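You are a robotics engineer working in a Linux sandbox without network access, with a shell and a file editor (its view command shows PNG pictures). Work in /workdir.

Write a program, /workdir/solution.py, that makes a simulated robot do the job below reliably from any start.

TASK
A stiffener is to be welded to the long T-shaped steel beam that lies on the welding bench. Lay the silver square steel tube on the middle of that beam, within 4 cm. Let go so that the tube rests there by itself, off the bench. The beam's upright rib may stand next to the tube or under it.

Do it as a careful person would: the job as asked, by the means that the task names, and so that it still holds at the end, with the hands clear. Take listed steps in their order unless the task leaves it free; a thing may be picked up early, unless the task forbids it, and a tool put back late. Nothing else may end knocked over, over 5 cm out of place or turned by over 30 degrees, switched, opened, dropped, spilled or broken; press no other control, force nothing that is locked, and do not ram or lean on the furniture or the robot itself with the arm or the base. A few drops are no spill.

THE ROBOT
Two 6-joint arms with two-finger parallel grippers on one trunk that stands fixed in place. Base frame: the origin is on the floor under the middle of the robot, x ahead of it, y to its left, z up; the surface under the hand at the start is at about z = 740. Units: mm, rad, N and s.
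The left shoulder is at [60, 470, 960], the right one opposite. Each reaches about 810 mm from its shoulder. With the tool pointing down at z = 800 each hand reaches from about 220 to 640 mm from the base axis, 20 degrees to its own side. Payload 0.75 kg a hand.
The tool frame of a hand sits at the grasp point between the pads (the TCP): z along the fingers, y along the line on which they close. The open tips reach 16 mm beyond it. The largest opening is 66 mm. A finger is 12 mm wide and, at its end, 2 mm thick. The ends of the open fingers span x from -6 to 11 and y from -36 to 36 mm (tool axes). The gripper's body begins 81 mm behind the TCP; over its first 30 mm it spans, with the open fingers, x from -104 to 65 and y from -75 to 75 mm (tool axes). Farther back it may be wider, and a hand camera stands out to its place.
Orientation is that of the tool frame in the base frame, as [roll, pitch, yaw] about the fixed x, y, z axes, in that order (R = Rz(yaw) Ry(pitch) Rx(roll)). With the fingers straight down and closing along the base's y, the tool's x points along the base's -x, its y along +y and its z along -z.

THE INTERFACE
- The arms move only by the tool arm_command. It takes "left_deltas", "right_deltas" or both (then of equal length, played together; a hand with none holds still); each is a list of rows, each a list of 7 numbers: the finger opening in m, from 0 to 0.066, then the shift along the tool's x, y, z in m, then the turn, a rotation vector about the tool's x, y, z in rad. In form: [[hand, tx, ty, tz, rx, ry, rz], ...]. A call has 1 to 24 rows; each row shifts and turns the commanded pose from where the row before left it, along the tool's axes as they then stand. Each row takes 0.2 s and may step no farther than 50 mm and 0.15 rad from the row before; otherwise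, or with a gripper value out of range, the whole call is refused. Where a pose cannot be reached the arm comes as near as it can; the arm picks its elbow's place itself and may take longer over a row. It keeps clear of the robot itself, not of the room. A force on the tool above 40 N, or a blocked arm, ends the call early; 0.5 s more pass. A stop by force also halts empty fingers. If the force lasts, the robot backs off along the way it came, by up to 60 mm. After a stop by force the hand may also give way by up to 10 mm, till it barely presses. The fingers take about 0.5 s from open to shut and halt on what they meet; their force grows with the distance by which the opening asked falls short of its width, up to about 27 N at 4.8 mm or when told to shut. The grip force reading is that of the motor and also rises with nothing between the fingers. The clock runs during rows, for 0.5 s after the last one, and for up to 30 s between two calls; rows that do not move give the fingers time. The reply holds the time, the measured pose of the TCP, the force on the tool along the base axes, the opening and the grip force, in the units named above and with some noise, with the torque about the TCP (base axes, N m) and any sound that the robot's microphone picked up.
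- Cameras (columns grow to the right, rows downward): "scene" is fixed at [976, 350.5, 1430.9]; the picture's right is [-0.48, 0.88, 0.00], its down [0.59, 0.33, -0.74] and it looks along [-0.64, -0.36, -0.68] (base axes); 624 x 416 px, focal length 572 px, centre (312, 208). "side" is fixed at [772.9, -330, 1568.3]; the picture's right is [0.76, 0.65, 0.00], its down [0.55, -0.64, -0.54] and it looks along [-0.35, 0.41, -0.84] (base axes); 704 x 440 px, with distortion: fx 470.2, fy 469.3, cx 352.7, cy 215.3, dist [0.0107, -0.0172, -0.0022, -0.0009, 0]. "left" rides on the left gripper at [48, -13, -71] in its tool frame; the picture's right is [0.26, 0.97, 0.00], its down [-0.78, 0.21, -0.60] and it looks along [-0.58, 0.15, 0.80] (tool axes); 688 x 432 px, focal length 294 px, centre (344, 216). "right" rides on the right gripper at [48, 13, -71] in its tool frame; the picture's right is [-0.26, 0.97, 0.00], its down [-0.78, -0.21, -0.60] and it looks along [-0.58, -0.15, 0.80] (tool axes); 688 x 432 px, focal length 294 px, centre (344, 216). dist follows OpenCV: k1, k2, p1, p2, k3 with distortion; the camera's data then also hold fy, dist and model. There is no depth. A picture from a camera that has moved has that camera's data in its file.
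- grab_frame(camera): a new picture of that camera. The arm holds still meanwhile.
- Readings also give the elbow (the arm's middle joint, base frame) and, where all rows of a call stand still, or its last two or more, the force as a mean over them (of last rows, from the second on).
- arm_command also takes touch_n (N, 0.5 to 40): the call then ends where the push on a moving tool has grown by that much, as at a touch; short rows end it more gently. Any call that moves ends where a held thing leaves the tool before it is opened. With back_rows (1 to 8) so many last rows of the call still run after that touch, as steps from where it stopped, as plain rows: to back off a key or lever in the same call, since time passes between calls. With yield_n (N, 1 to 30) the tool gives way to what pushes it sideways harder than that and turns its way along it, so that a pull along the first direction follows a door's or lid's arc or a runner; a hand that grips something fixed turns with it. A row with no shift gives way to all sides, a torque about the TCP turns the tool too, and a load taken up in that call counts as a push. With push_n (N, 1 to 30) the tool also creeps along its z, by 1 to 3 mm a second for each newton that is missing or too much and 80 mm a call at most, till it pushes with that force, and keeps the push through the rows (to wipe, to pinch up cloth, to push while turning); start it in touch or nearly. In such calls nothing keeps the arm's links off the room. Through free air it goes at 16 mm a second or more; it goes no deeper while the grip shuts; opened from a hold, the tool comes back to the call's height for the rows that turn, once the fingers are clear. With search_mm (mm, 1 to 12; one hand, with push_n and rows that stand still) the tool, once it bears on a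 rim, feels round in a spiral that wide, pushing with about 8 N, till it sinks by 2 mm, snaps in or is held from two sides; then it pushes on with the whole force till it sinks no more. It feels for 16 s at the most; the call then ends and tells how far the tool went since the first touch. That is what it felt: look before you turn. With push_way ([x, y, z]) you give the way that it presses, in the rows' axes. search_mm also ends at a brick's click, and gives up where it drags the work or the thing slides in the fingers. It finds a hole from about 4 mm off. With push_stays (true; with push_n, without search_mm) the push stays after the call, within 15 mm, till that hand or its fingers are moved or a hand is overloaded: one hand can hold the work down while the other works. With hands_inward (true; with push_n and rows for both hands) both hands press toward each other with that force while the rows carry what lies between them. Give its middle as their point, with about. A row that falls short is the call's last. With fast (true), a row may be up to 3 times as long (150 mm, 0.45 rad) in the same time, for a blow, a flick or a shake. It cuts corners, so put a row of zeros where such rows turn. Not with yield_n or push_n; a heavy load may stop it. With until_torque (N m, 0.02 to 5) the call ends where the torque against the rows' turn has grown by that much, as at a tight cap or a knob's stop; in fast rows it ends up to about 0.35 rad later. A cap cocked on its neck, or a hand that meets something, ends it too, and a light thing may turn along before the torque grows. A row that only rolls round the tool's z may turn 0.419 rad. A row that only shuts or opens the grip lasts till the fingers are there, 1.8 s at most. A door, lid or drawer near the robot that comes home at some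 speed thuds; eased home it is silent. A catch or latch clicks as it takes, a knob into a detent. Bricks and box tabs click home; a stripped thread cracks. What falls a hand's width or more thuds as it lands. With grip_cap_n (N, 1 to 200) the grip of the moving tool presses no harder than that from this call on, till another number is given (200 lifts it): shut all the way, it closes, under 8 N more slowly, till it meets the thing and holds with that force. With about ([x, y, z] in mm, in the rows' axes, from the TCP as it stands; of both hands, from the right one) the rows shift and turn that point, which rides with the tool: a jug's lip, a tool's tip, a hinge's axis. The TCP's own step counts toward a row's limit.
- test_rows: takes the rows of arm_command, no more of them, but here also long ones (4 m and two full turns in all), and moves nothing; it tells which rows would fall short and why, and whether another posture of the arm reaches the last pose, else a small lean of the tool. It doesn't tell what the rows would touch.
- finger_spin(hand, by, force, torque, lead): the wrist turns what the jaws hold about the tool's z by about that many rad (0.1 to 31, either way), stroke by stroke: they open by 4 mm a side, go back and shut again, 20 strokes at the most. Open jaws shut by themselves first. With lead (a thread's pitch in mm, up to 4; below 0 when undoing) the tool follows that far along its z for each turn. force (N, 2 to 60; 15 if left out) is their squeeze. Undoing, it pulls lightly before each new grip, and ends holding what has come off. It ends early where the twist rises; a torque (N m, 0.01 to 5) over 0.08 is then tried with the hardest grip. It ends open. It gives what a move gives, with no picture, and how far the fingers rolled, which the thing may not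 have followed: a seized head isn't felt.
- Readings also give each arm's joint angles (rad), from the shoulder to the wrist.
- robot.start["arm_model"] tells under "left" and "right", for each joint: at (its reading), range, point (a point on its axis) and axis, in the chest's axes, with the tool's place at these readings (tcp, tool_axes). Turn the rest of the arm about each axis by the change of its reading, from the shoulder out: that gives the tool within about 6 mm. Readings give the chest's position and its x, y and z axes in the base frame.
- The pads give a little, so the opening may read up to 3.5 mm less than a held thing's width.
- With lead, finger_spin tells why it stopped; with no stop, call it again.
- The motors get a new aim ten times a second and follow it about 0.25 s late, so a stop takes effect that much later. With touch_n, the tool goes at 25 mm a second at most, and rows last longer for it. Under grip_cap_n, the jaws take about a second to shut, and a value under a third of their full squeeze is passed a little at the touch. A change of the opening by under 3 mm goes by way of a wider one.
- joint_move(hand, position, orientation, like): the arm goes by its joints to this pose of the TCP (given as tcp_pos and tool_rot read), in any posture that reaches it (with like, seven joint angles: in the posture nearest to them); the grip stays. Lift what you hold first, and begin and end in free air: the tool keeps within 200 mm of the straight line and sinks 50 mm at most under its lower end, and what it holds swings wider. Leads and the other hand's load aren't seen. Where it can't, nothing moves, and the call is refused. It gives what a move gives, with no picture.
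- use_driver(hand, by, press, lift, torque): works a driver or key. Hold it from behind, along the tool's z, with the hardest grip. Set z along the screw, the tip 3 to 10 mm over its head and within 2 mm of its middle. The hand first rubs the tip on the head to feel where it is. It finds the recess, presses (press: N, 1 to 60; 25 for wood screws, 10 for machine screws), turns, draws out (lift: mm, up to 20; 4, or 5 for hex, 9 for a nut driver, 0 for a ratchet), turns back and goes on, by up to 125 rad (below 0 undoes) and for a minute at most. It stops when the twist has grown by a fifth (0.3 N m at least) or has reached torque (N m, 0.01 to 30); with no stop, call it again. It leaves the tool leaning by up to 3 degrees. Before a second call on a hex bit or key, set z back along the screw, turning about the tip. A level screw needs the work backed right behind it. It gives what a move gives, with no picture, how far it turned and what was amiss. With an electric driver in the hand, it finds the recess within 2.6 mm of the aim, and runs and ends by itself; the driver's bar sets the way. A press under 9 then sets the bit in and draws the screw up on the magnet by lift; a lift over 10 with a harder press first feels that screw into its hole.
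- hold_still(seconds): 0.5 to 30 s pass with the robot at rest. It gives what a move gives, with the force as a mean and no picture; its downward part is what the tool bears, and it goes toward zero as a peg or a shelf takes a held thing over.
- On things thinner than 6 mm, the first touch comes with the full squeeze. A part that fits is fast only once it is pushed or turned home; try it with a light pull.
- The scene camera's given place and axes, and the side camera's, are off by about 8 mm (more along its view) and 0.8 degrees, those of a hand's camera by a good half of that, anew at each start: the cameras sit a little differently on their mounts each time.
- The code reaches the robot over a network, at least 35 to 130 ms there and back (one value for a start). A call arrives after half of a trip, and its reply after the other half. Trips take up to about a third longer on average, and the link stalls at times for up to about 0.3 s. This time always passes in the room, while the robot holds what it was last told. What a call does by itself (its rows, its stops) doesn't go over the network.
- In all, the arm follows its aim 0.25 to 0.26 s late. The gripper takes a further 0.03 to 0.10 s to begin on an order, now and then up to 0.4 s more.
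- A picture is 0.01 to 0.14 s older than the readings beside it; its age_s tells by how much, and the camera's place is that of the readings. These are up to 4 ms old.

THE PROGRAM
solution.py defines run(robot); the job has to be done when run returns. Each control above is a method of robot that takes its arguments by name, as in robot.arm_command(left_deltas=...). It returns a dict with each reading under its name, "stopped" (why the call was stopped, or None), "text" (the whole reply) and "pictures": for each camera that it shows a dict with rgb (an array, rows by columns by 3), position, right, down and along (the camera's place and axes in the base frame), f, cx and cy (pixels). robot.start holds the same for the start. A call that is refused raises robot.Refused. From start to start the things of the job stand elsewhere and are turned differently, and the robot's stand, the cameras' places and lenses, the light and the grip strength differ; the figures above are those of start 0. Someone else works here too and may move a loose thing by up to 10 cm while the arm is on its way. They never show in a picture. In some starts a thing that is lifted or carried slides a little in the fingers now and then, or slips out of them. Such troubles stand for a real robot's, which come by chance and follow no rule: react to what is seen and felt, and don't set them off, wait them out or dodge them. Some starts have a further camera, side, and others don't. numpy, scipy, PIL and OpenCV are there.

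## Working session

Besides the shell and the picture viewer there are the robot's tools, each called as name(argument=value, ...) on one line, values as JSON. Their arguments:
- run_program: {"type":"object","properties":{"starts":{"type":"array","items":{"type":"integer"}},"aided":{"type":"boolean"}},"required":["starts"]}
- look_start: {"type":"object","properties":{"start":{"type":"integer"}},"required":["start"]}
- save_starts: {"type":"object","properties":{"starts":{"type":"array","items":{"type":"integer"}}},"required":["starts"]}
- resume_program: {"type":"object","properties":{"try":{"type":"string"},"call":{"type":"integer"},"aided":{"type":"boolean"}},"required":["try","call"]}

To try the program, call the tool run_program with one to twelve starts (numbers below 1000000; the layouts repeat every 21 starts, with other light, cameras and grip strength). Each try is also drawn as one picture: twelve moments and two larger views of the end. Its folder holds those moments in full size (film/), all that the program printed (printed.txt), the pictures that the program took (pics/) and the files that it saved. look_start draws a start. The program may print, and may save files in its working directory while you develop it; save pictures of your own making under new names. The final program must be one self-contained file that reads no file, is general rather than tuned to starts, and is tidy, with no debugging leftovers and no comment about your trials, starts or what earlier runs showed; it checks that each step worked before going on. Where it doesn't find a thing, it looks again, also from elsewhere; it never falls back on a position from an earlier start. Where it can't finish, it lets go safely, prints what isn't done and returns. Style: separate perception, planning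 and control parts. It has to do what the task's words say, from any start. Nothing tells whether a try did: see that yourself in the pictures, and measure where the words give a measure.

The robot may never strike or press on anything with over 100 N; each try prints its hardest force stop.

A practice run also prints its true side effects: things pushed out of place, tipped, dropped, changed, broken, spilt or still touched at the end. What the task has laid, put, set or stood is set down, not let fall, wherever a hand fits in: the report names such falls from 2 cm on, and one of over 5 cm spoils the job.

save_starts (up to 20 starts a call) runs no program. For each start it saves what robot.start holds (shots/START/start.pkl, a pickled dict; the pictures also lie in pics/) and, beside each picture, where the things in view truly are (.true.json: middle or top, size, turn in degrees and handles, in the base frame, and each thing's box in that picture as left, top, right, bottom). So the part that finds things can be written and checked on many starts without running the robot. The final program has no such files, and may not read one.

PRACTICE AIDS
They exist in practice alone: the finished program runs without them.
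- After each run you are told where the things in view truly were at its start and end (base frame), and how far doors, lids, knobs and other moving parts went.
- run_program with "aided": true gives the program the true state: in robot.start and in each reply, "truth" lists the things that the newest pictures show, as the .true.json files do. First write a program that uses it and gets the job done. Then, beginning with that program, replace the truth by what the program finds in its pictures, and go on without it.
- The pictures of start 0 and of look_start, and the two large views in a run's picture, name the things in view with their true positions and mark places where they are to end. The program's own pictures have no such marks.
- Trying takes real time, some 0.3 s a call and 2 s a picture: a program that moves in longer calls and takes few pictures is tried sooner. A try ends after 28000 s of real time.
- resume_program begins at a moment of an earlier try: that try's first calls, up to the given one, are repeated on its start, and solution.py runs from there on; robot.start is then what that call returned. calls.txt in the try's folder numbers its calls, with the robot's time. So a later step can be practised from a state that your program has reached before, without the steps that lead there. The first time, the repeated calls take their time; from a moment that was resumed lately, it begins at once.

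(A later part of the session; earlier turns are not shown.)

```bash
cd /workdir && sed -n '/^class Scene/,/^# -* planning/p' main.py
```

```text
class Scene:
    """Joint Gaussian estimate of the parts' poses and of each camera's error.

    Every block has six numbers, a shift and a turn. A hand's block is the error of its tool pose; a held
    tube's block is its pose in the tool frame.
    """

    BLOCKS = ("tube", "beam", "scene", "side", "left", "right")
    LARGE_CHANGE = 15.0
    MERIT_MARGIN, AMPLE_MERIT = 2.0, 10.0  # in a search: a guess is better than another, or good enough
    RESTS = ((30.0, 26.0, 0.0), (48.0, 24.5, 20 * DEG))  # out, height, roll: on the flange, or tipped off its edge

    def __init__(self, start):
        self.state, self.cov = np.zeros(6 * len(self.BLOCKS)), np.zeros((6 * len(self.BLOCKS),) * 2)
        self.known, self.doubted, self.holder = set(), [], None
        self.given_mount, self.mount, self.last_read = {}, {}, {}
        for name in ("scene", "side"):
            self.loosen(name, 7.0, 0.7 * DEG)
        for hand in HANDS:
            self.loosen(hand, 4.0, 3.5 * DEG)
            self.last_read[hand] = Pose(start[hand + "_tcp_pos"], from_rpy(start[hand + "_tool_rot"]))

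    def variant(self):
        other = copy.copy(self)
        other.state, other.cov, other.known = self.state.copy(), self.cov.copy(), set(self.known)
        return other

    def block(self, name):
        first = 6 * self.BLOCKS.index(name)
        return slice(first, first + 6)

    def loosen(self, name, shift, angle):
        block = self.block(name)
        self.cov[block, block] += np.diag(np.r_[np.ones(3) * shift, np.ones(3) * angle] ** 2)

    def assume(self, shape, pose, shift, angle):
        block = self.block(shape.name)
        self.state[block] = pose.six()
        self.cov[block, :] = self.cov[:, block] = 0
        self.loosen(shape.name, shift, angle)
        self.known.add(shape)

    def assume_lying(self, shape, pose, shift=20.0, angle=3 * DEG):
        """The part lies about here: flat on the bench or, near the beam, perhaps on the flange or its edge."""
        unsure = shape is TUBE and self.overlaps_beam(pose)
        lying = level([*pose.p[:2], shape.rest_z + unsure * PLATE / 2], pose.R[:, 0])
        self.assume(shape, lying, np.array([shift, shift, unsure * PLATE / 2]),
                    np.array([unsure * 5 * DEG, unsure * 1 * DEG, angle]))

    def assume_on_flange(self, tube):
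        """The hand has left the tube about here, and may have shifted the beam in doing so."""
        self.assume(TUBE, level([*tube.p[:2], TUBE.rest_z + PLATE], tube.R[:, 0]),
                    np.array([3.0, 3.0, 0.3]), np.array([0.5, 0.2, 1.5]) * DEG)
        self.disturb(BEAM)

    def overlaps_beam(self, tube):
        return BEAM in self.known and comes_within(tube, self.pose(BEAM), (BEAM_WIDTH + TUBE_SIDE) / 2)

    def calibrate(self, picture, read, opening):
        hand = picture.name
        self.given_mount[hand] = read.inverse() @ picture.pose
        mount, support = calibrate_mount(picture, self.given_mount[hand], opening)
        self.mount[hand] = mount if support > 0.55 else self.given_mount[hand]
        return support > 0.55

    def true_tool(self, hand, read, state=None):
        error = (self.state if state is None else state)[self.block(hand)]
        return Pose(read.p + error[:3], read.R @ turn(error[3:]))

    def reading_for(self, hand, true):
        error = self.state[self.block(hand)]
        return Pose(true.p - error[:3], true.R @ turn(-error[3:]))

    def note_move(self, hand, read):
        """The error of the tool pose drifts as the arm's posture changes."""
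        step = self.last_read[hand].inverse() @ read
        travel, swing = np.linalg.norm(step.p), np.linalg.norm(rotvec_of(step.R))
        self.loosen(hand, 0.6 + 0.012 * travel + 8.0 * swing, (0.4 + 0.004 * travel) * DEG + 0.05 * swing)
        self.last_read[hand] = read

    def note_contact(self, hand):
        """A touch takes up the play in the joints."""
        self.loosen(hand, 1.5, 1.0 * DEG)

    def camera(self, picture, state=None):
        if picture.name in HANDS:
            read = picture.pose @ self.given_mount[picture.name].inverse()
            return self.true_tool(picture.name, read, state) @ self.mount[picture.name]
        error = (self.state if state is None else state)[self.block(picture.name)]
        return Pose(picture.pose.p + error[:3], picture.pose.R @ turn(error[3:]))

    def pose(self, shape, state=None):
        pose = Pose.of((self.state if state is None else state)[self.block(shape.name)])
        if shape is TUBE and self.holder:
            return self.true_tool(self.holder, self.last_read[self.holder], state) @ pose
        return pose

    def grip(self):
        return Pose.of(self.state[self.block("tube")])

    def take(self, hand):
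        """The pads centre the tube and turn it parallel to themselves."""
        held = self.true_tool(hand, self.last_read[hand]).inverse() @ self.pose(TUBE)
        along = held.R[:, 0] * np.sign(held.R[0, 0])
        aligned = Pose.of(np.r_[held.p * [1, 0, 1], np.pi, -np.arcsin(along[2]), 0])
        self.assume(TUBE, aligned, np.array([3.0, 1.0, 2.0]), np.array([1.5, 2.0, 0.8]) * DEG)
        self.note_contact(hand)
        self.holder = hand

    def release(self, on_flange=False):
        pose, hand, self.holder = self.pose(TUBE), self.holder, None
        self.note_contact(hand)
        if on_flange:
            self.assume_on_flange(pose)
        else:
            self.assume_lying(TUBE, pose, 15.0, 5 * DEG)
            self.disturb(BEAM)

    def disturb(self, shape):
        """The part has been touched and may have shifted a little."""
        shift, angle = (3.0, 1.5 * DEG) if shape is TUBE else (2.0, 0.2 * DEG)
        self.loosen(shape.name, np.array([shift, shift, 0]), np.array([0, 0, angle]))

    def doubt(self, shape):
        """Forgets the part; searches trust this place less from now on."""
        self.doubted.append((shape, self.pose(shape)))
        self.known.discard(shape)

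    def _fit(self, picture, shapes):
        """Fits the parts to a picture without changing the estimate.

        Returns the fit and, for the parts that it saw, the share of their outline that the picture bears out.
        """
        def model(state):
            camera, poses = self.camera(picture, state), {s: self.pose(s, state) for s in self.known}
            samples = [sample_outline(picture, camera, s, poses[s], [p for p in poses.items() if p[0] is not s])
                       for s in shapes]

            def in_camera(other):
                back = self.camera(picture, other).inverse()
                return np.vstack([(back @ self.pose(s, other))(sample[0]) for s, sample in zip(shapes, samples)])

            numbers = np.concatenate([sample[2] + 100 * i for i, sample in enumerate(samples)])
            return (lambda other: picture.project(in_camera(other)), np.vstack([sample[1] for sample in samples]),
                    numbers, picture.focal[0] / in_camera(state)[:, 2])

        fit = EdgeFit(picture, model, self.state, self.cov)
        supports = [fit.support[fit.numbers // 100 == i] for i in range(len(shapes))]
        seen = {s: share.mean() for s, share in zip(shapes, supports) if len(share) >= 25 and share.mean() >= 0.5}
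        if TUBE in seen and BEAM in self.known and not self.holder:
            if comes_within(self.pose(TUBE, fit.mean), self.pose(BEAM, fit.mean), SEATED - 6.0):
                del seen[TUBE]  # it would pass through the rib
        return fit, seen

    def _shifted(self, shape, picture):
        """Variant in which someone has shifted the part, or it has slid in the fingers."""
        if shape is TUBE and self.holder:
            axes, shift, angle = np.eye(3), [15.0, 0.5, 7.0], [1.0, 8.0, 1.0]
        else:
            sees_ends = shape is TUBE or picture.name not in HANDS
            may_tip = shape is TUBE and self.overlaps_beam(self.pose(TUBE))
            axes = level(np.zeros(3), self.pose(shape).R[:, 0]).R
            shift, angle = [45.0 * sees_ends, 8.0, 2.0 * may_tip], [12.0 * may_tip, 0.0, 700.0 / shape.length]
        other, first = self.variant(), self.block(shape.name).start
        other.cov[first:first + 3, first:first + 3] += axes @ np.diag(shift) ** 2 @ axes.T
        other.loosen(shape.name, 0.0, np.array(angle) * DEG)
        return other

    def _along_rib(self, shape, pose):
        """Variants with the ways in which a loose tube about here can rest along the rib."""
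        if shape is not TUBE or self.holder or not self.overlaps_beam(pose):
            return
        beam = self.pose(BEAM)
        along, across, _ = beam.inverse()(pose.p)
        for out, height, roll in self.RESTS if same_place(pose, beam, np.inf, 12 * DEG) else ():
            other, side = self.variant(), np.sign(across)
            other.assume(TUBE, beam @ Pose([along, side * out, height], turn([-side * roll, 0, 0])),
                         np.array([6.0, 6.0, 0.5]), np.array([1.0 + 0.15 * roll / DEG, 0.3, 1.5]) * DEG)
            yield other

    def track(self, picture, shapes, may_be_hidden=False):
        """Updates the estimate from a new picture; tells whether the parts are STILL, MOVED or LOST."""
        self._prepare(picture)
        if self.holder:
            self.loosen("tube", np.array([0.5, 0, 0.7]), np.array([0, 0.6, 0]) * DEG)
        still, still_seen = self._fit(picture, shapes)
        fit, seen, result = still, still_seen, STILL
        for shape in shapes:
            for variant in [self._shifted(shape, picture), *self._along_rib(shape, self.pose(shape))]:
                other, other_seen = variant._fit(picture, shapes)
                large = apart(shape, self.pose(shape, other.mean), self.pose(shape, still.mean)) > self.LARGE_CHANGE
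                margin = 3.0 if large else 7.0  # small shifts are easily imagined
                clearer = other_seen.get(shape, 0.0) > still_seen.get(shape, 0.0)
                if clearer and other.merit > max(still.merit + margin, fit.merit):
                    fit, seen, result = other, other_seen, MOVED if large else STILL
        if len(seen) == len(shapes):
            self.state, self.cov = fit.mean, fit.cov
            return result
        if may_be_hidden:
            return STILL
        for shape in set(shapes) - set(seen):
            self.doubt(shape)
        return LOST

    def _prepare(self, picture):
        if picture.name in HANDS:
            self.note_move(picture.name, picture.pose @ self.given_mount[picture.name].inverse())

    def find_missing(self, pictures):
        """Searches the pictures for the parts that are not known. Returns whether both are known then."""
        for picture in pictures:
            self._prepare(picture)
        if self.known == {BEAM}:
            self._confirm(BEAM, pictures)  # tells where the cameras are
        return all(shape in self.known or self._find(shape, pictures) for shape in (BEAM, TUBE))

    def _find(self, shape, pictures):
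        """Adopts the guess with which the pictures are explained best."""
        last_place = [pose for part, pose in self.doubted if part is shape][-1:]
        best_merit, best = 0.0, None
        for pose in self.candidates(shape, pictures)[:4] + last_place:
            lying = self.variant()
            lying.assume_lying(shape, pose)
            for guess in [lying, *self._along_rib(shape, pose)]:
                merit = guess._confirm(shape, pictures) * self._trust(shape, guess.pose(shape))
                if merit > best_merit + self.MERIT_MARGIN:
                    best_merit, best = merit, guess
            if best_merit > self.AMPLE_MERIT:
                break
        if best:
            self.state, self.cov, self.known = best.state, best.cov, best.known
        return best is not None

    def _confirm(self, shape, pictures):
        """Updates the estimate from the pictures that show the part. Returns how well it explains them all."""
        merit, shown = 0.0, False
        for picture in pictures:
            fit, seen = self._fit(picture, (shape,))
            if seen:
                self.state, self.cov, shown = fit.mean, fit.cov, True
            merit += fit.merit
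            if shape is TUBE:
                merit -= self._hidden_merit(picture)
                self.loosen("tube", np.array([6.0, 6.0, 0]), np.array([0, 0, DEG]))  # highlights can mislead a view
        return merit if shown else 0.0

    def _hidden_merit(self, picture):
        """How clearly the picture shows edges of the beam that the tube should hide."""
        camera, beam, back = self.camera(picture), self.pose(BEAM), self.pose(TUBE).inverse()
        points, normals, _ = sample_outline(picture, camera, BEAM, beam)
        hidden = TUBE.hides(back(beam(points)), back(camera.p))
        _, distance, strength = picture.match(picture.project(camera.inverse()(beam(points))), normals)
        return EdgeFit.EVIDENCE * (closeness(distance, strength, 1.2) - EdgeFit.UNMATCHED)[hidden].sum()

    def _trust(self, shape, pose):
        return 0.4 ** sum(part is shape and apart(shape, pose, other) < 12.0 for part, other in self.doubted)

    def candidates(self, shape, pictures):
        """Places on the bench where the part may lie, those first that several pictures agree on."""
        found = []
        for picture in pictures:
            camera = self.camera(picture)
            if shape is TUBE and BEAM in self.known:
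                beam = self.pose(BEAM)
                points = BEAM.outline(beam.inverse()(camera.p), 1.0)[0]
                picture = picture.masked(picture.project(camera.inverse()(beam(points))), 2)
            found.append(propose(picture, camera, shape, 3))
        ranked = []
        for score, pose in (pair for pairs in found for pair in pairs):
            total = sum(max([s for s, other in pairs if same_place(pose, other, 35, 8 * DEG)], default=0)
                        for pairs in found)
            if score > 0.12:
                ranked.append(((total + 0.1 * score) * self._trust(shape, pose), pose))
        chosen = []
        for _, pose in sorted(ranked, key=lambda pair: -pair[0]):
            if not any(same_place(pose, other, 35, 8 * DEG) for other in chosen):
                chosen.append(pose)
        return chosen


# ------------------------------------------------------------------ planning
```

```bash
cd /workdir && cat mk.sh && awk 'length > 120 {print FILENAME": "FNR": "length}' main.py && wc -l main.py && sed -n 1,420p main.py
```

```text
#!/bin/bash
# mk.sh dev [extra]: solution.py = main.py + logging wrapper ; mk.sh final: solution.py = main.py
cd /workdir; if [ "$1" = final ]; then cp main.py solution.py; else cat main.py devwrap.py $2 > solution.py; fi; python -c "import ast;ast.parse(open('solution.py').read())"
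main.py: 808: 121
main.py: 885: 121
main.py: 1000: 122
1355 main.py
"""Lays the square steel tube on the middle of the T-beam's flange, against the rib.

Perception fits edge models of the two parts to the pictures and estimates the errors of the cameras and of
the hands along with them. Planning turns the parts' poses into tool poses. Control moves the soft arms and
checks each step. Units are mm and rad.
"""
import contextlib
import copy

import cv2
import numpy as np
from scipy.ndimage import gaussian_filter, map_coordinates
from scipy.spatial.transform import Rotation

BENCH_Z = 740.0
TUBE_LENGTH, TUBE_SIDE, TUBE_CORNER = 220.0, 40.0, 4.0
BEAM_LENGTH, BEAM_WIDTH, BEAM_HEIGHT, PLATE = 700.0, 80.0, 46.0, 6.0
SEATED = (TUBE_SIDE + PLATE) / 2  # from the rib's middle to the middle of a tube that lies against it
HANDS = ("left", "right")
UP = np.array([0.0, 0.0, 1.0])
DEG = np.pi / 180


# ------------------------------------------------------------------ geometry

def turn(rotvec):
    return Rotation.from_rotvec(rotvec).as_matrix()


def rotvec_of(matrix):
    return Rotation.from_matrix(matrix).as_rotvec()


def from_rpy(rpy):
    return Rotation.from_euler("xyz", rpy).as_matrix()


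def unit(v):
    return v / np.maximum(np.linalg.norm(v, axis=-1, keepdims=True), 1e-9)


class Pose:
    """A frame: origin p and axes R (columns)."""

    def __init__(self, p, R):
        self.p, self.R = np.asarray(p, float), R

    @staticmethod
    def of(six):
        return Pose(six[:3], from_rpy(six[3:]))

    def six(self):
        return np.r_[self.p, Rotation.from_matrix(self.R).as_euler("xyz")]

    def __matmul__(self, other):
        return Pose(self.p + self.R @ other.p, self.R @ other.R)

    def inverse(self):
        return Pose(-self.R.T @ self.p, self.R.T)

    def __call__(self, points):
        return points @ self.R.T + self.p

    def shifted(self, offset):
        return Pose(self.p + offset, self.R)


def level(point, way):
    """Frame at point with x along the horizontal part of way and z up."""
    x = unit(np.asarray(way, float) * [1, 1, 0])
    return Pose(point, np.column_stack([x, np.cross(UP, x), UP]))


# ------------------------------------------------------------------ perception

class Picture:
    """One camera picture, reduced to sub-pixel edge points that can be looked up by direction.

    balls are rows of centre and radius that enclose the arms.
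    """

    BINS = 16

    def __init__(self, name, data, balls):
        self.name = name
        axes = np.column_stack([data["right"], data["down"], data["along"]])
        self.pose = Pose(data["position"], Rotation.from_matrix(axes).as_matrix())
        self.focal = np.array([data["f"], data.get("fy", data["f"])])
        self.centre = np.array([data["cx"], data["cy"]]) - 0.5
        rgb = np.ascontiguousarray(data["rgb"])
        if data.get("dist") is not None:
            lens = np.diag([*self.focal, 1.0])
            lens[:2, 2] = self.centre
            rgb = cv2.undistort(rgb, lens, np.asarray(data["dist"], float))
        self.rgb = rgb
        self.grey = cv2.cvtColor(rgb, cv2.COLOR_RGB2GRAY)
        self.size = np.array(self.grey.shape[::-1])
        self.clear = self._clear_of_robot()
        if name not in HANDS:
            self.clear &= self._clear_of_balls(balls)
        self._index_edges(*self._find_edges())

    def _clear_of_robot(self):
        """The robot is far darker than the bench and the steel."""
        smooth = cv2.GaussianBlur(self.grey, (0, 0), 1.0)
        dark = (smooth < 0.42 * np.percentile(smooth, 80)).astype(np.uint8)
        dark = cv2.morphologyEx(dark, cv2.MORPH_OPEN, np.ones((5, 5), np.uint8))
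        count, labels, stats, _ = cv2.connectedComponentsWithStats(dark)
        large = stats[:, cv2.CC_STAT_AREA] > 2500
        large[0] = False
        return cv2.dilate(large[labels].astype(np.uint8), np.ones((5, 5), np.uint8)) == 0

    def _clear_of_balls(self, balls):
        covered, centres = np.zeros(self.grey.shape, np.uint8), self.pose.inverse()(balls[:, :3])
        for pixel, depth, radius in zip(self.project(centres), centres[:, 2], balls[:, 3]):
            if depth > 2 * radius:
                cv2.circle(covered, tuple(map(int, pixel)), int(radius * self.focal[0] / depth), 1, -1)
        return covered == 0

    def _find_edges(self):
        rgb = self.rgb.astype(np.float32)
        layers = [rgb.mean(axis=2), 0.7 * (rgb[..., 0] - rgb[..., 2])]
        x, y = np.meshgrid(np.arange(-7, 8.0), np.arange(-7, 8.0))
        responses = []
        for angle in np.arange(self.BINS) * np.pi / self.BINS:
            across = x * np.cos(angle) + y * np.sin(angle)
            along = y * np.cos(angle) - x * np.sin(angle)
            kernel = across * np.exp(-0.5 * ((across / 0.85) ** 2 + (along / 2.8) ** 2))
            kernel /= (kernel * across).sum()
            responses.append(np.hypot(*[cv2.filter2D(layer, -1, kernel) for layer in layers]))
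        responses = np.array(responses)
        bins, size = responses.argmax(axis=0), responses.max(axis=0)
        noise = max(np.median(size), 0.45)
        rows, cols = np.nonzero(size > 2.2 * noise)
        bins, peak = bins[rows, cols], size[rows, cols]
        normal = np.column_stack([np.cos(bins * np.pi / self.BINS), np.sin(bins * np.pi / self.BINS)])
        before, after = [map_coordinates(responses, [bins, rows + s * normal[:, 1], cols + s * normal[:, 0]],
                                         order=1, mode="nearest") for s in (-1, 1)]
        local = np.hypot(*[sum(gaussian_filter(layer, 0.85, order=order)[rows, cols] * normal[:, axis]
                               for axis, order in enumerate([(0, 1), (1, 0)])) for layer in layers])
        straight = (local > 0.6 * peak) & (local < 1.5 * peak)
        ridge = (peak > before) & (peak >= after) & straight
        offset = 0.5 * (before - after) / np.minimum(before + after - 2 * peak, -1e-6)
        points = np.column_stack([cols, rows]) + normal * offset[:, None]
        return rows[ridge], cols[ridge], bins[ridge], points[ridge], (peak / (peak + 3 * noise))[ridge]

    def _index_edges(self, rows, cols, bins, points, strength):
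        self.edges = rows, cols, bins, points, strength
        self.edge_points = np.vstack([points, [-1e4, -1e4]]).astype(np.float32)
        self.edge_strength = np.append(strength, 0).astype(np.float32)
        self.nearest = np.full((self.BINS, *self.grey.shape), -1, np.int32)
        for k in range(self.BINS):
            chosen = np.nonzero((bins - k + 1) % self.BINS <= 2)[0]
            if len(chosen):
                blank = np.ones(self.grey.shape, np.uint8)
                blank[rows[chosen], cols[chosen]] = 0
                _, labels = cv2.distanceTransformWithLabels(blank, cv2.DIST_L2, 5, labelType=cv2.DIST_LABEL_PIXEL)
                self.nearest[k] = chosen[labels - 1]

    def robot_outline(self):
        """The same picture with only the edges where the dark robot borders on something lighter."""
        outline = copy.copy(self)
        blocked = (~self.clear).astype(np.uint8)
        border = (blocked > 0) & (cv2.erode(blocked, np.ones((9, 9), np.uint8)) == 0)
        keep = border[self.edges[0], self.edges[1]]
        outline._index_edges(*[values[keep] for values in self.edges])
        outline.clear = np.ones_like(self.clear)
        return outline

    def masked(self, pixels, radius):
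        """The same picture with the surroundings of these pixels left out."""
        marks = np.zeros(self.grey.shape, np.uint8)
        marks[self._index(pixels)] = 1
        other = copy.copy(self)
        other.clear = self.clear & (cv2.dilate(marks, np.ones((2 * radius + 1,) * 2, np.uint8)) == 0)
        return other

    def coloured(self, pixels):
        rgb = self.rgb[self._index(pixels)].astype(float)
        return np.ptp(rgb, axis=-1) > 0.42 * rgb.max(axis=-1) + 5

    def project(self, points):
        """Pixels of points given in the camera's frame."""
        return points[..., :2] / np.maximum(points[..., 2:], 1.0) * self.focal + self.centre

    def rays(self, pixels):
        """Lines of sight through pixels, in the camera's frame."""
        flat = (pixels - self.centre) / self.focal
        return np.concatenate([flat, np.ones_like(flat[..., :1])], axis=-1)

    def _index(self, pixels):
        index = np.clip(np.rint(pixels), 0, self.size - 1).astype(np.int32)
        return index[..., 1], index[..., 0]

    def inside(self, pixels):
        return ((pixels > 3) & (pixels < self.size - 4)).all(axis=-1)

    def shows(self, pixels):
        return self.inside(pixels) & self.clear[self._index(pixels)]

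    def match(self, pixels, normals):
        """Offset along the normal to the nearest edge of like direction, its distance and its strength."""
        bins = np.rint(np.arctan2(normals[..., 1], normals[..., 0]) * self.BINS / np.pi).astype(int) % self.BINS
        index = self.nearest[(bins, *self._index(pixels))]
        delta = self.edge_points[index] - pixels
        across = delta[..., 0] * normals[..., 0] + delta[..., 1] * normals[..., 1]
        along = delta[..., 0] * normals[..., 1] - delta[..., 1] * normals[..., 0]
        return across, np.hypot(across, np.maximum(np.abs(along) - 1, 0)), self.edge_strength[index]


class Shape:
    """A part as straight edges (for matching) and boxes (for hiding), in its own frame: x along, z up."""

    boxes = ()

    def edges(self, eye):
        """List of (start, end, weight) as seen from eye."""
        raise NotImplementedError

    def hides(self, points, eye):
        hidden = np.zeros(len(points), bool)
        way = eye - points
        way = np.where(np.abs(way) < 1e-6, 1e-6, way)
        for low, high in self.boxes:
            a, b = (np.asarray(low) - points) / way, (np.asarray(high) - points) / way
            enter, leave = np.minimum(a, b).max(axis=1), np.maximum(a, b).min(axis=1)
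            hidden |= (enter < leave) & (leave > 0) & (enter < 1)
        return hidden

    def outline(self, eye, spacing):
        """Visible points on the edges, with their directions, weights and edge numbers."""
        parts = []
        for number, (start, end, weight) in enumerate(self.edges(eye)):
            start, way = np.asarray(start, float), np.subtract(end, start)
            count = max(2, int(np.linalg.norm(way) / spacing))
            share = (np.arange(count)[:, None] + 0.5) / count
            parts.append(np.hstack([start + share * way, np.tile([*unit(way), weight, number], (count, 1))]))
        table = np.vstack(parts)
        table = table[~self.hides(table[:, :3], eye)]
        return table[:, :3], table[:, 3:6], table[:, 6], table[:, 7].astype(int)


class Tube(Shape):
    name = "tube"
    length, width, rest_z = TUBE_LENGTH, TUBE_SIDE, BENCH_Z + TUBE_SIDE / 2
    boxes = [(-half, half) for half in np.array([TUBE_LENGTH, TUBE_SIDE, TUBE_SIDE]) / 2
             - [[0.3, 0.5, TUBE_CORNER], [0.3, TUBE_CORNER, 0.5]]]

    def edges(self, eye):
        x, h = TUBE_LENGTH / 2, TUBE_SIDE / 2
        flat = h - TUBE_CORNER
        edges = []
        for sy, sz in ((1, 1), (1, -1), (-1, 1), (-1, -1)):
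            corner, outward = np.array([sy, sz]) * flat, unit(np.array([sy, sz], float))
            faces_seen = int(eye[1] * sy > h) + int(eye[2] * sz > h)
            if faces_seen == 1:
                sight = unit(corner - eye[1:])
                rim = np.array([sight[1], -sight[0]])
                outward = rim * np.sign(rim @ outward)
            if faces_seen:
                y, z = corner + TUBE_CORNER * outward
                edges.append(((-x, y, z), (x, y, z), 1.0 if faces_seen == 1 else 0.6))
        for end in (-x, x):
            for s in (-h, h):
                edges.append(((end, -flat, s), (end, flat, s), 2.0))
                edges.append(((end, s, -flat), (end, s, flat), 2.0))
        return edges


class Beam(Shape):
    name = "beam"
    length, width, rest_z = BEAM_LENGTH, BEAM_WIDTH, BENCH_Z
    boxes = [((-BEAM_LENGTH / 2 + 0.2, -w / 2 + 0.2, 0.2), (BEAM_LENGTH / 2 - 0.2, w / 2 - 0.2, h - 0.2))
             for w, h in ((BEAM_WIDTH, PLATE), (PLATE, BEAM_HEIGHT))]

    def edges(self, eye):
        x, w, r = BEAM_LENGTH / 2, BEAM_WIDTH / 2, PLATE / 2
        section = [(-w, 0), (-w, PLATE), (-r, PLATE), (-r, BEAM_HEIGHT),
                   (r, BEAM_HEIGHT), (r, PLATE), (w, PLATE), (w, 0)]
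        edges = [((-x, y, z), (x, y, z), 1.0) for y, z in section if z > 0 or eye[1] * np.sign(y) > 2 * w]
        for end in (-x, x):
            for i in (1, 2, 4, 5):
                edges.append(((end, *section[i]), (end, *section[i + 1]), 2.0))
        return edges


TUBE, BEAM = Tube(), Beam()


def sample_outline(picture, camera, shape, pose, blockers=(), pixel_step=6.0):
    """Outline points of a part that the picture shows, evenly spread in pixels."""
    points, ways, weights, numbers = shape.outline(pose.inverse()(camera.p), 1.0)
    to_camera = camera.inverse() @ pose
    pixels = picture.project(to_camera(points))
    tangents = picture.project(to_camera(points + ways)) - pixels
    keep = (to_camera(points)[:, 2] > 15) & picture.shows(pixels)
    for other, other_pose in blockers:
        back = other_pose.inverse()
        keep &= ~other.hides(back(pose(points)), back(camera.p))
    travelled = np.cumsum(np.linalg.norm(tangents, axis=1) * weights * keep) // pixel_step
    keep &= np.diff(travelled, prepend=0) > 0
    return points[keep], unit(tangents[keep] @ [[0, 1], [-1, 0]]), numbers[keep]


def closeness(distance, strength, width):
    return strength * np.exp(-0.5 * (distance / width) ** 2)


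class EdgeFit:
    """Best explanation of a picture's edges by a model with a Gaussian prior on its state.

    model(state) gives (locate, normals, edge numbers, pixels per mm); locate(state) gives pixels.
    """

    UNMATCHED = 0.3
    EVIDENCE = 0.35

    def __init__(self, picture, model, mean, cov, tries=3000):
        self.picture, self.model, self.prior = picture, model, mean
        self.random = np.random.default_rng(0)
        values, vectors = np.linalg.eigh(cov)
        self.root = (vectors * np.sqrt(np.maximum(values, 0)))[:, values > 1e-12]
        size = self.root.shape[1]
        self._linearise(np.zeros(size))
        guesses = self.random.normal(size=(tries, size)) * self.random.uniform(0.3, 1.4, (tries, 1))
        spread = np.median(np.linalg.norm(self.normal_jacobian, axis=1)) if len(self.pixels) else 1.0
        width = float(np.clip(spread / 4, 2.0, 7.0))
        guesses = guesses[np.argsort(-self._merit(guesses, width))[:tries // 25]]
        guesses = self._settle(guesses, np.geomspace(1.5 * width, 1.5, 7))
        best = max((self._polish(z) for z in self._distinct(guesses, 3)), key=lambda pair: pair[0])[1]
        self.merit, best = self._polish(best)
        self._linearise(best)
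        self.mean = self.prior + self.root @ best
        self.cov = self.root @ np.linalg.inv(self._system(best[None], 1.5)[0][0]) @ self.root.T
        _, distance, strength = picture.match(self.pixels, self.normals)
        self.support = closeness(distance, strength, self.tolerance)

    def _linearise(self, z):
        state = self.prior + self.root @ z
        locate, self.normals, self.numbers, scale = self.model(state)
        self.origin, self.pixels = z, locate(state)
        self.jacobian = np.stack([(locate(state + 1e-3 * way) - self.pixels) / 1e-3 for way in self.root.T], axis=-1)
        self.normal_jacobian = np.einsum("ni,nid->nd", self.normals, self.jacobian)
        _, edge, count = np.unique(self.numbers, return_inverse=True, return_counts=True)
        self.tolerance = np.hypot(1.0, 0.5 * scale)
        self.information = 1 / (np.hypot(0.5, 0.4 * scale) ** 2 * np.maximum(count[edge] / 2, 2))

    def _pixels(self, zs):
        moved = (zs - self.origin) @ self.jacobian.reshape(-1, len(self.origin)).T
        return (self.pixels + moved.reshape(len(zs), -1, 2)).astype(np.float32)

    def _merit(self, zs, width=0.0):
        pixels = self._pixels(zs)
        _, distance, strength = self.picture.match(pixels, self.normals)
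        gain = closeness(distance, strength, np.maximum(width, self.tolerance)) - self.UNMATCHED
        return self.EVIDENCE * (gain * self.picture.shows(pixels)).sum(axis=1) - 0.5 * (zs ** 2).sum(axis=1)

    def _system(self, zs, width):
        pixels = self._pixels(zs)
        across, distance, strength = self.picture.match(pixels, self.normals)
        weight = closeness(distance, strength, np.maximum(width, 1.3 * self.tolerance))
        weight = weight * self.picture.shows(pixels) * self.information
        weighted = self.normal_jacobian.T * weight[:, None, :]
        return weighted @ self.normal_jacobian + np.eye(zs.shape[1]), (weighted @ across[..., None])[..., 0] - zs

    def _settle(self, zs, widths):
        for width in widths:
            matrix, gradient = self._system(zs, width)
            zs = zs + np.linalg.solve(matrix, gradient[..., None])[..., 0]
        return zs[np.argsort(-self._merit(zs))]

    def _distinct(self, zs, count):
        chosen = []
        for z in zs:
            if len(chosen) < count and all(np.abs(self.normal_jacobian @ (z - c)).max(initial=0) > 5 for c in chosen):
                chosen.append(z)
        return chosen

    def _polish(self, z):
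        """Shakes a solution by a few pixels, so that it can leave a neighbouring parallel edge."""
        self._linearise(z)
        stiffness = self.normal_jacobian.T @ self.normal_jacobian / max(len(self.pixels), 1) / 2.0 ** 2
        shake = np.linalg.cholesky(np.linalg.inv(stiffness + np.eye(len(z))))
        zs = z + (self.random.normal(size=(50, len(z))) * np.linspace(0, 1.3, 50)[:, None]) @ shake.T
        z = self._settle(zs, (3.0, 2.5, 2.0, 1.5, 1.5, 1.5))[0]
        return float(self._merit(z[None])[0]), z


FINGER_OUTLINES = np.array([[(14.4, -8.3, -10), (8, 0, 16), (-2.4, 0, 16), (-5.3, 0, -10)],
                            [(14.2, 8.2, -10), (8, 0, 16), (-2.4, 0, 16), (-7.6, 0, -10)]])


def calibrate_mount(picture, mount, opening):
    """Corrects a hand camera's pose in the tool frame by the outline of the two fingers."""
    corners = FINGER_OUTLINES + np.array([[[0, -opening / 2, 0]], [[0, opening / 2, 0]]])
    corners = corners * [1, -np.sign(mount.p[1]), 1]
    starts, ways = corners[:, :3].reshape(-1, 3), np.diff(corners, axis=1).reshape(-1, 3)
    shares = np.linspace(0.12, 0.88, 14)[:, None]
    points = (starts[:, None] + shares * ways[:, None]).reshape(-1, 3)
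    numbers = np.repeat(np.arange(len(starts)), len(shares))
    silhouette = picture.robot_outline()

    def corrected(state):
        return Pose(mount.p + state[:3], mount.R @ turn(state[3:]))

    def locate(state, where=points):
        return picture.project(corrected(state).inverse()(where))

    def model(state):
        tangents = locate(state, points + unit(ways)[numbers]) - locate(state)
        return locate, unit(tangents @ [[0, 1], [-1, 0]]), numbers, np.zeros(len(points))

    fit = EdgeFit(silhouette, model, np.zeros(6), np.diag([4.0] * 3 + [0.4 * DEG] * 3) ** 2)
    return (corrected(fit.mean), fit.support.mean())


def propose(picture, camera, shape, count):
    """Poses on the bench at which a part would explain long straight edges of the picture, best first."""
    found = cv2.createLineSegmentDetector(cv2.LSD_REFINE_STD, 0.8, 0.6, 1.0).detect(picture.grey)[0]
    segments = np.zeros((0, 2, 2)) if found is None else found.reshape(-1, 2, 2).astype(float)
```

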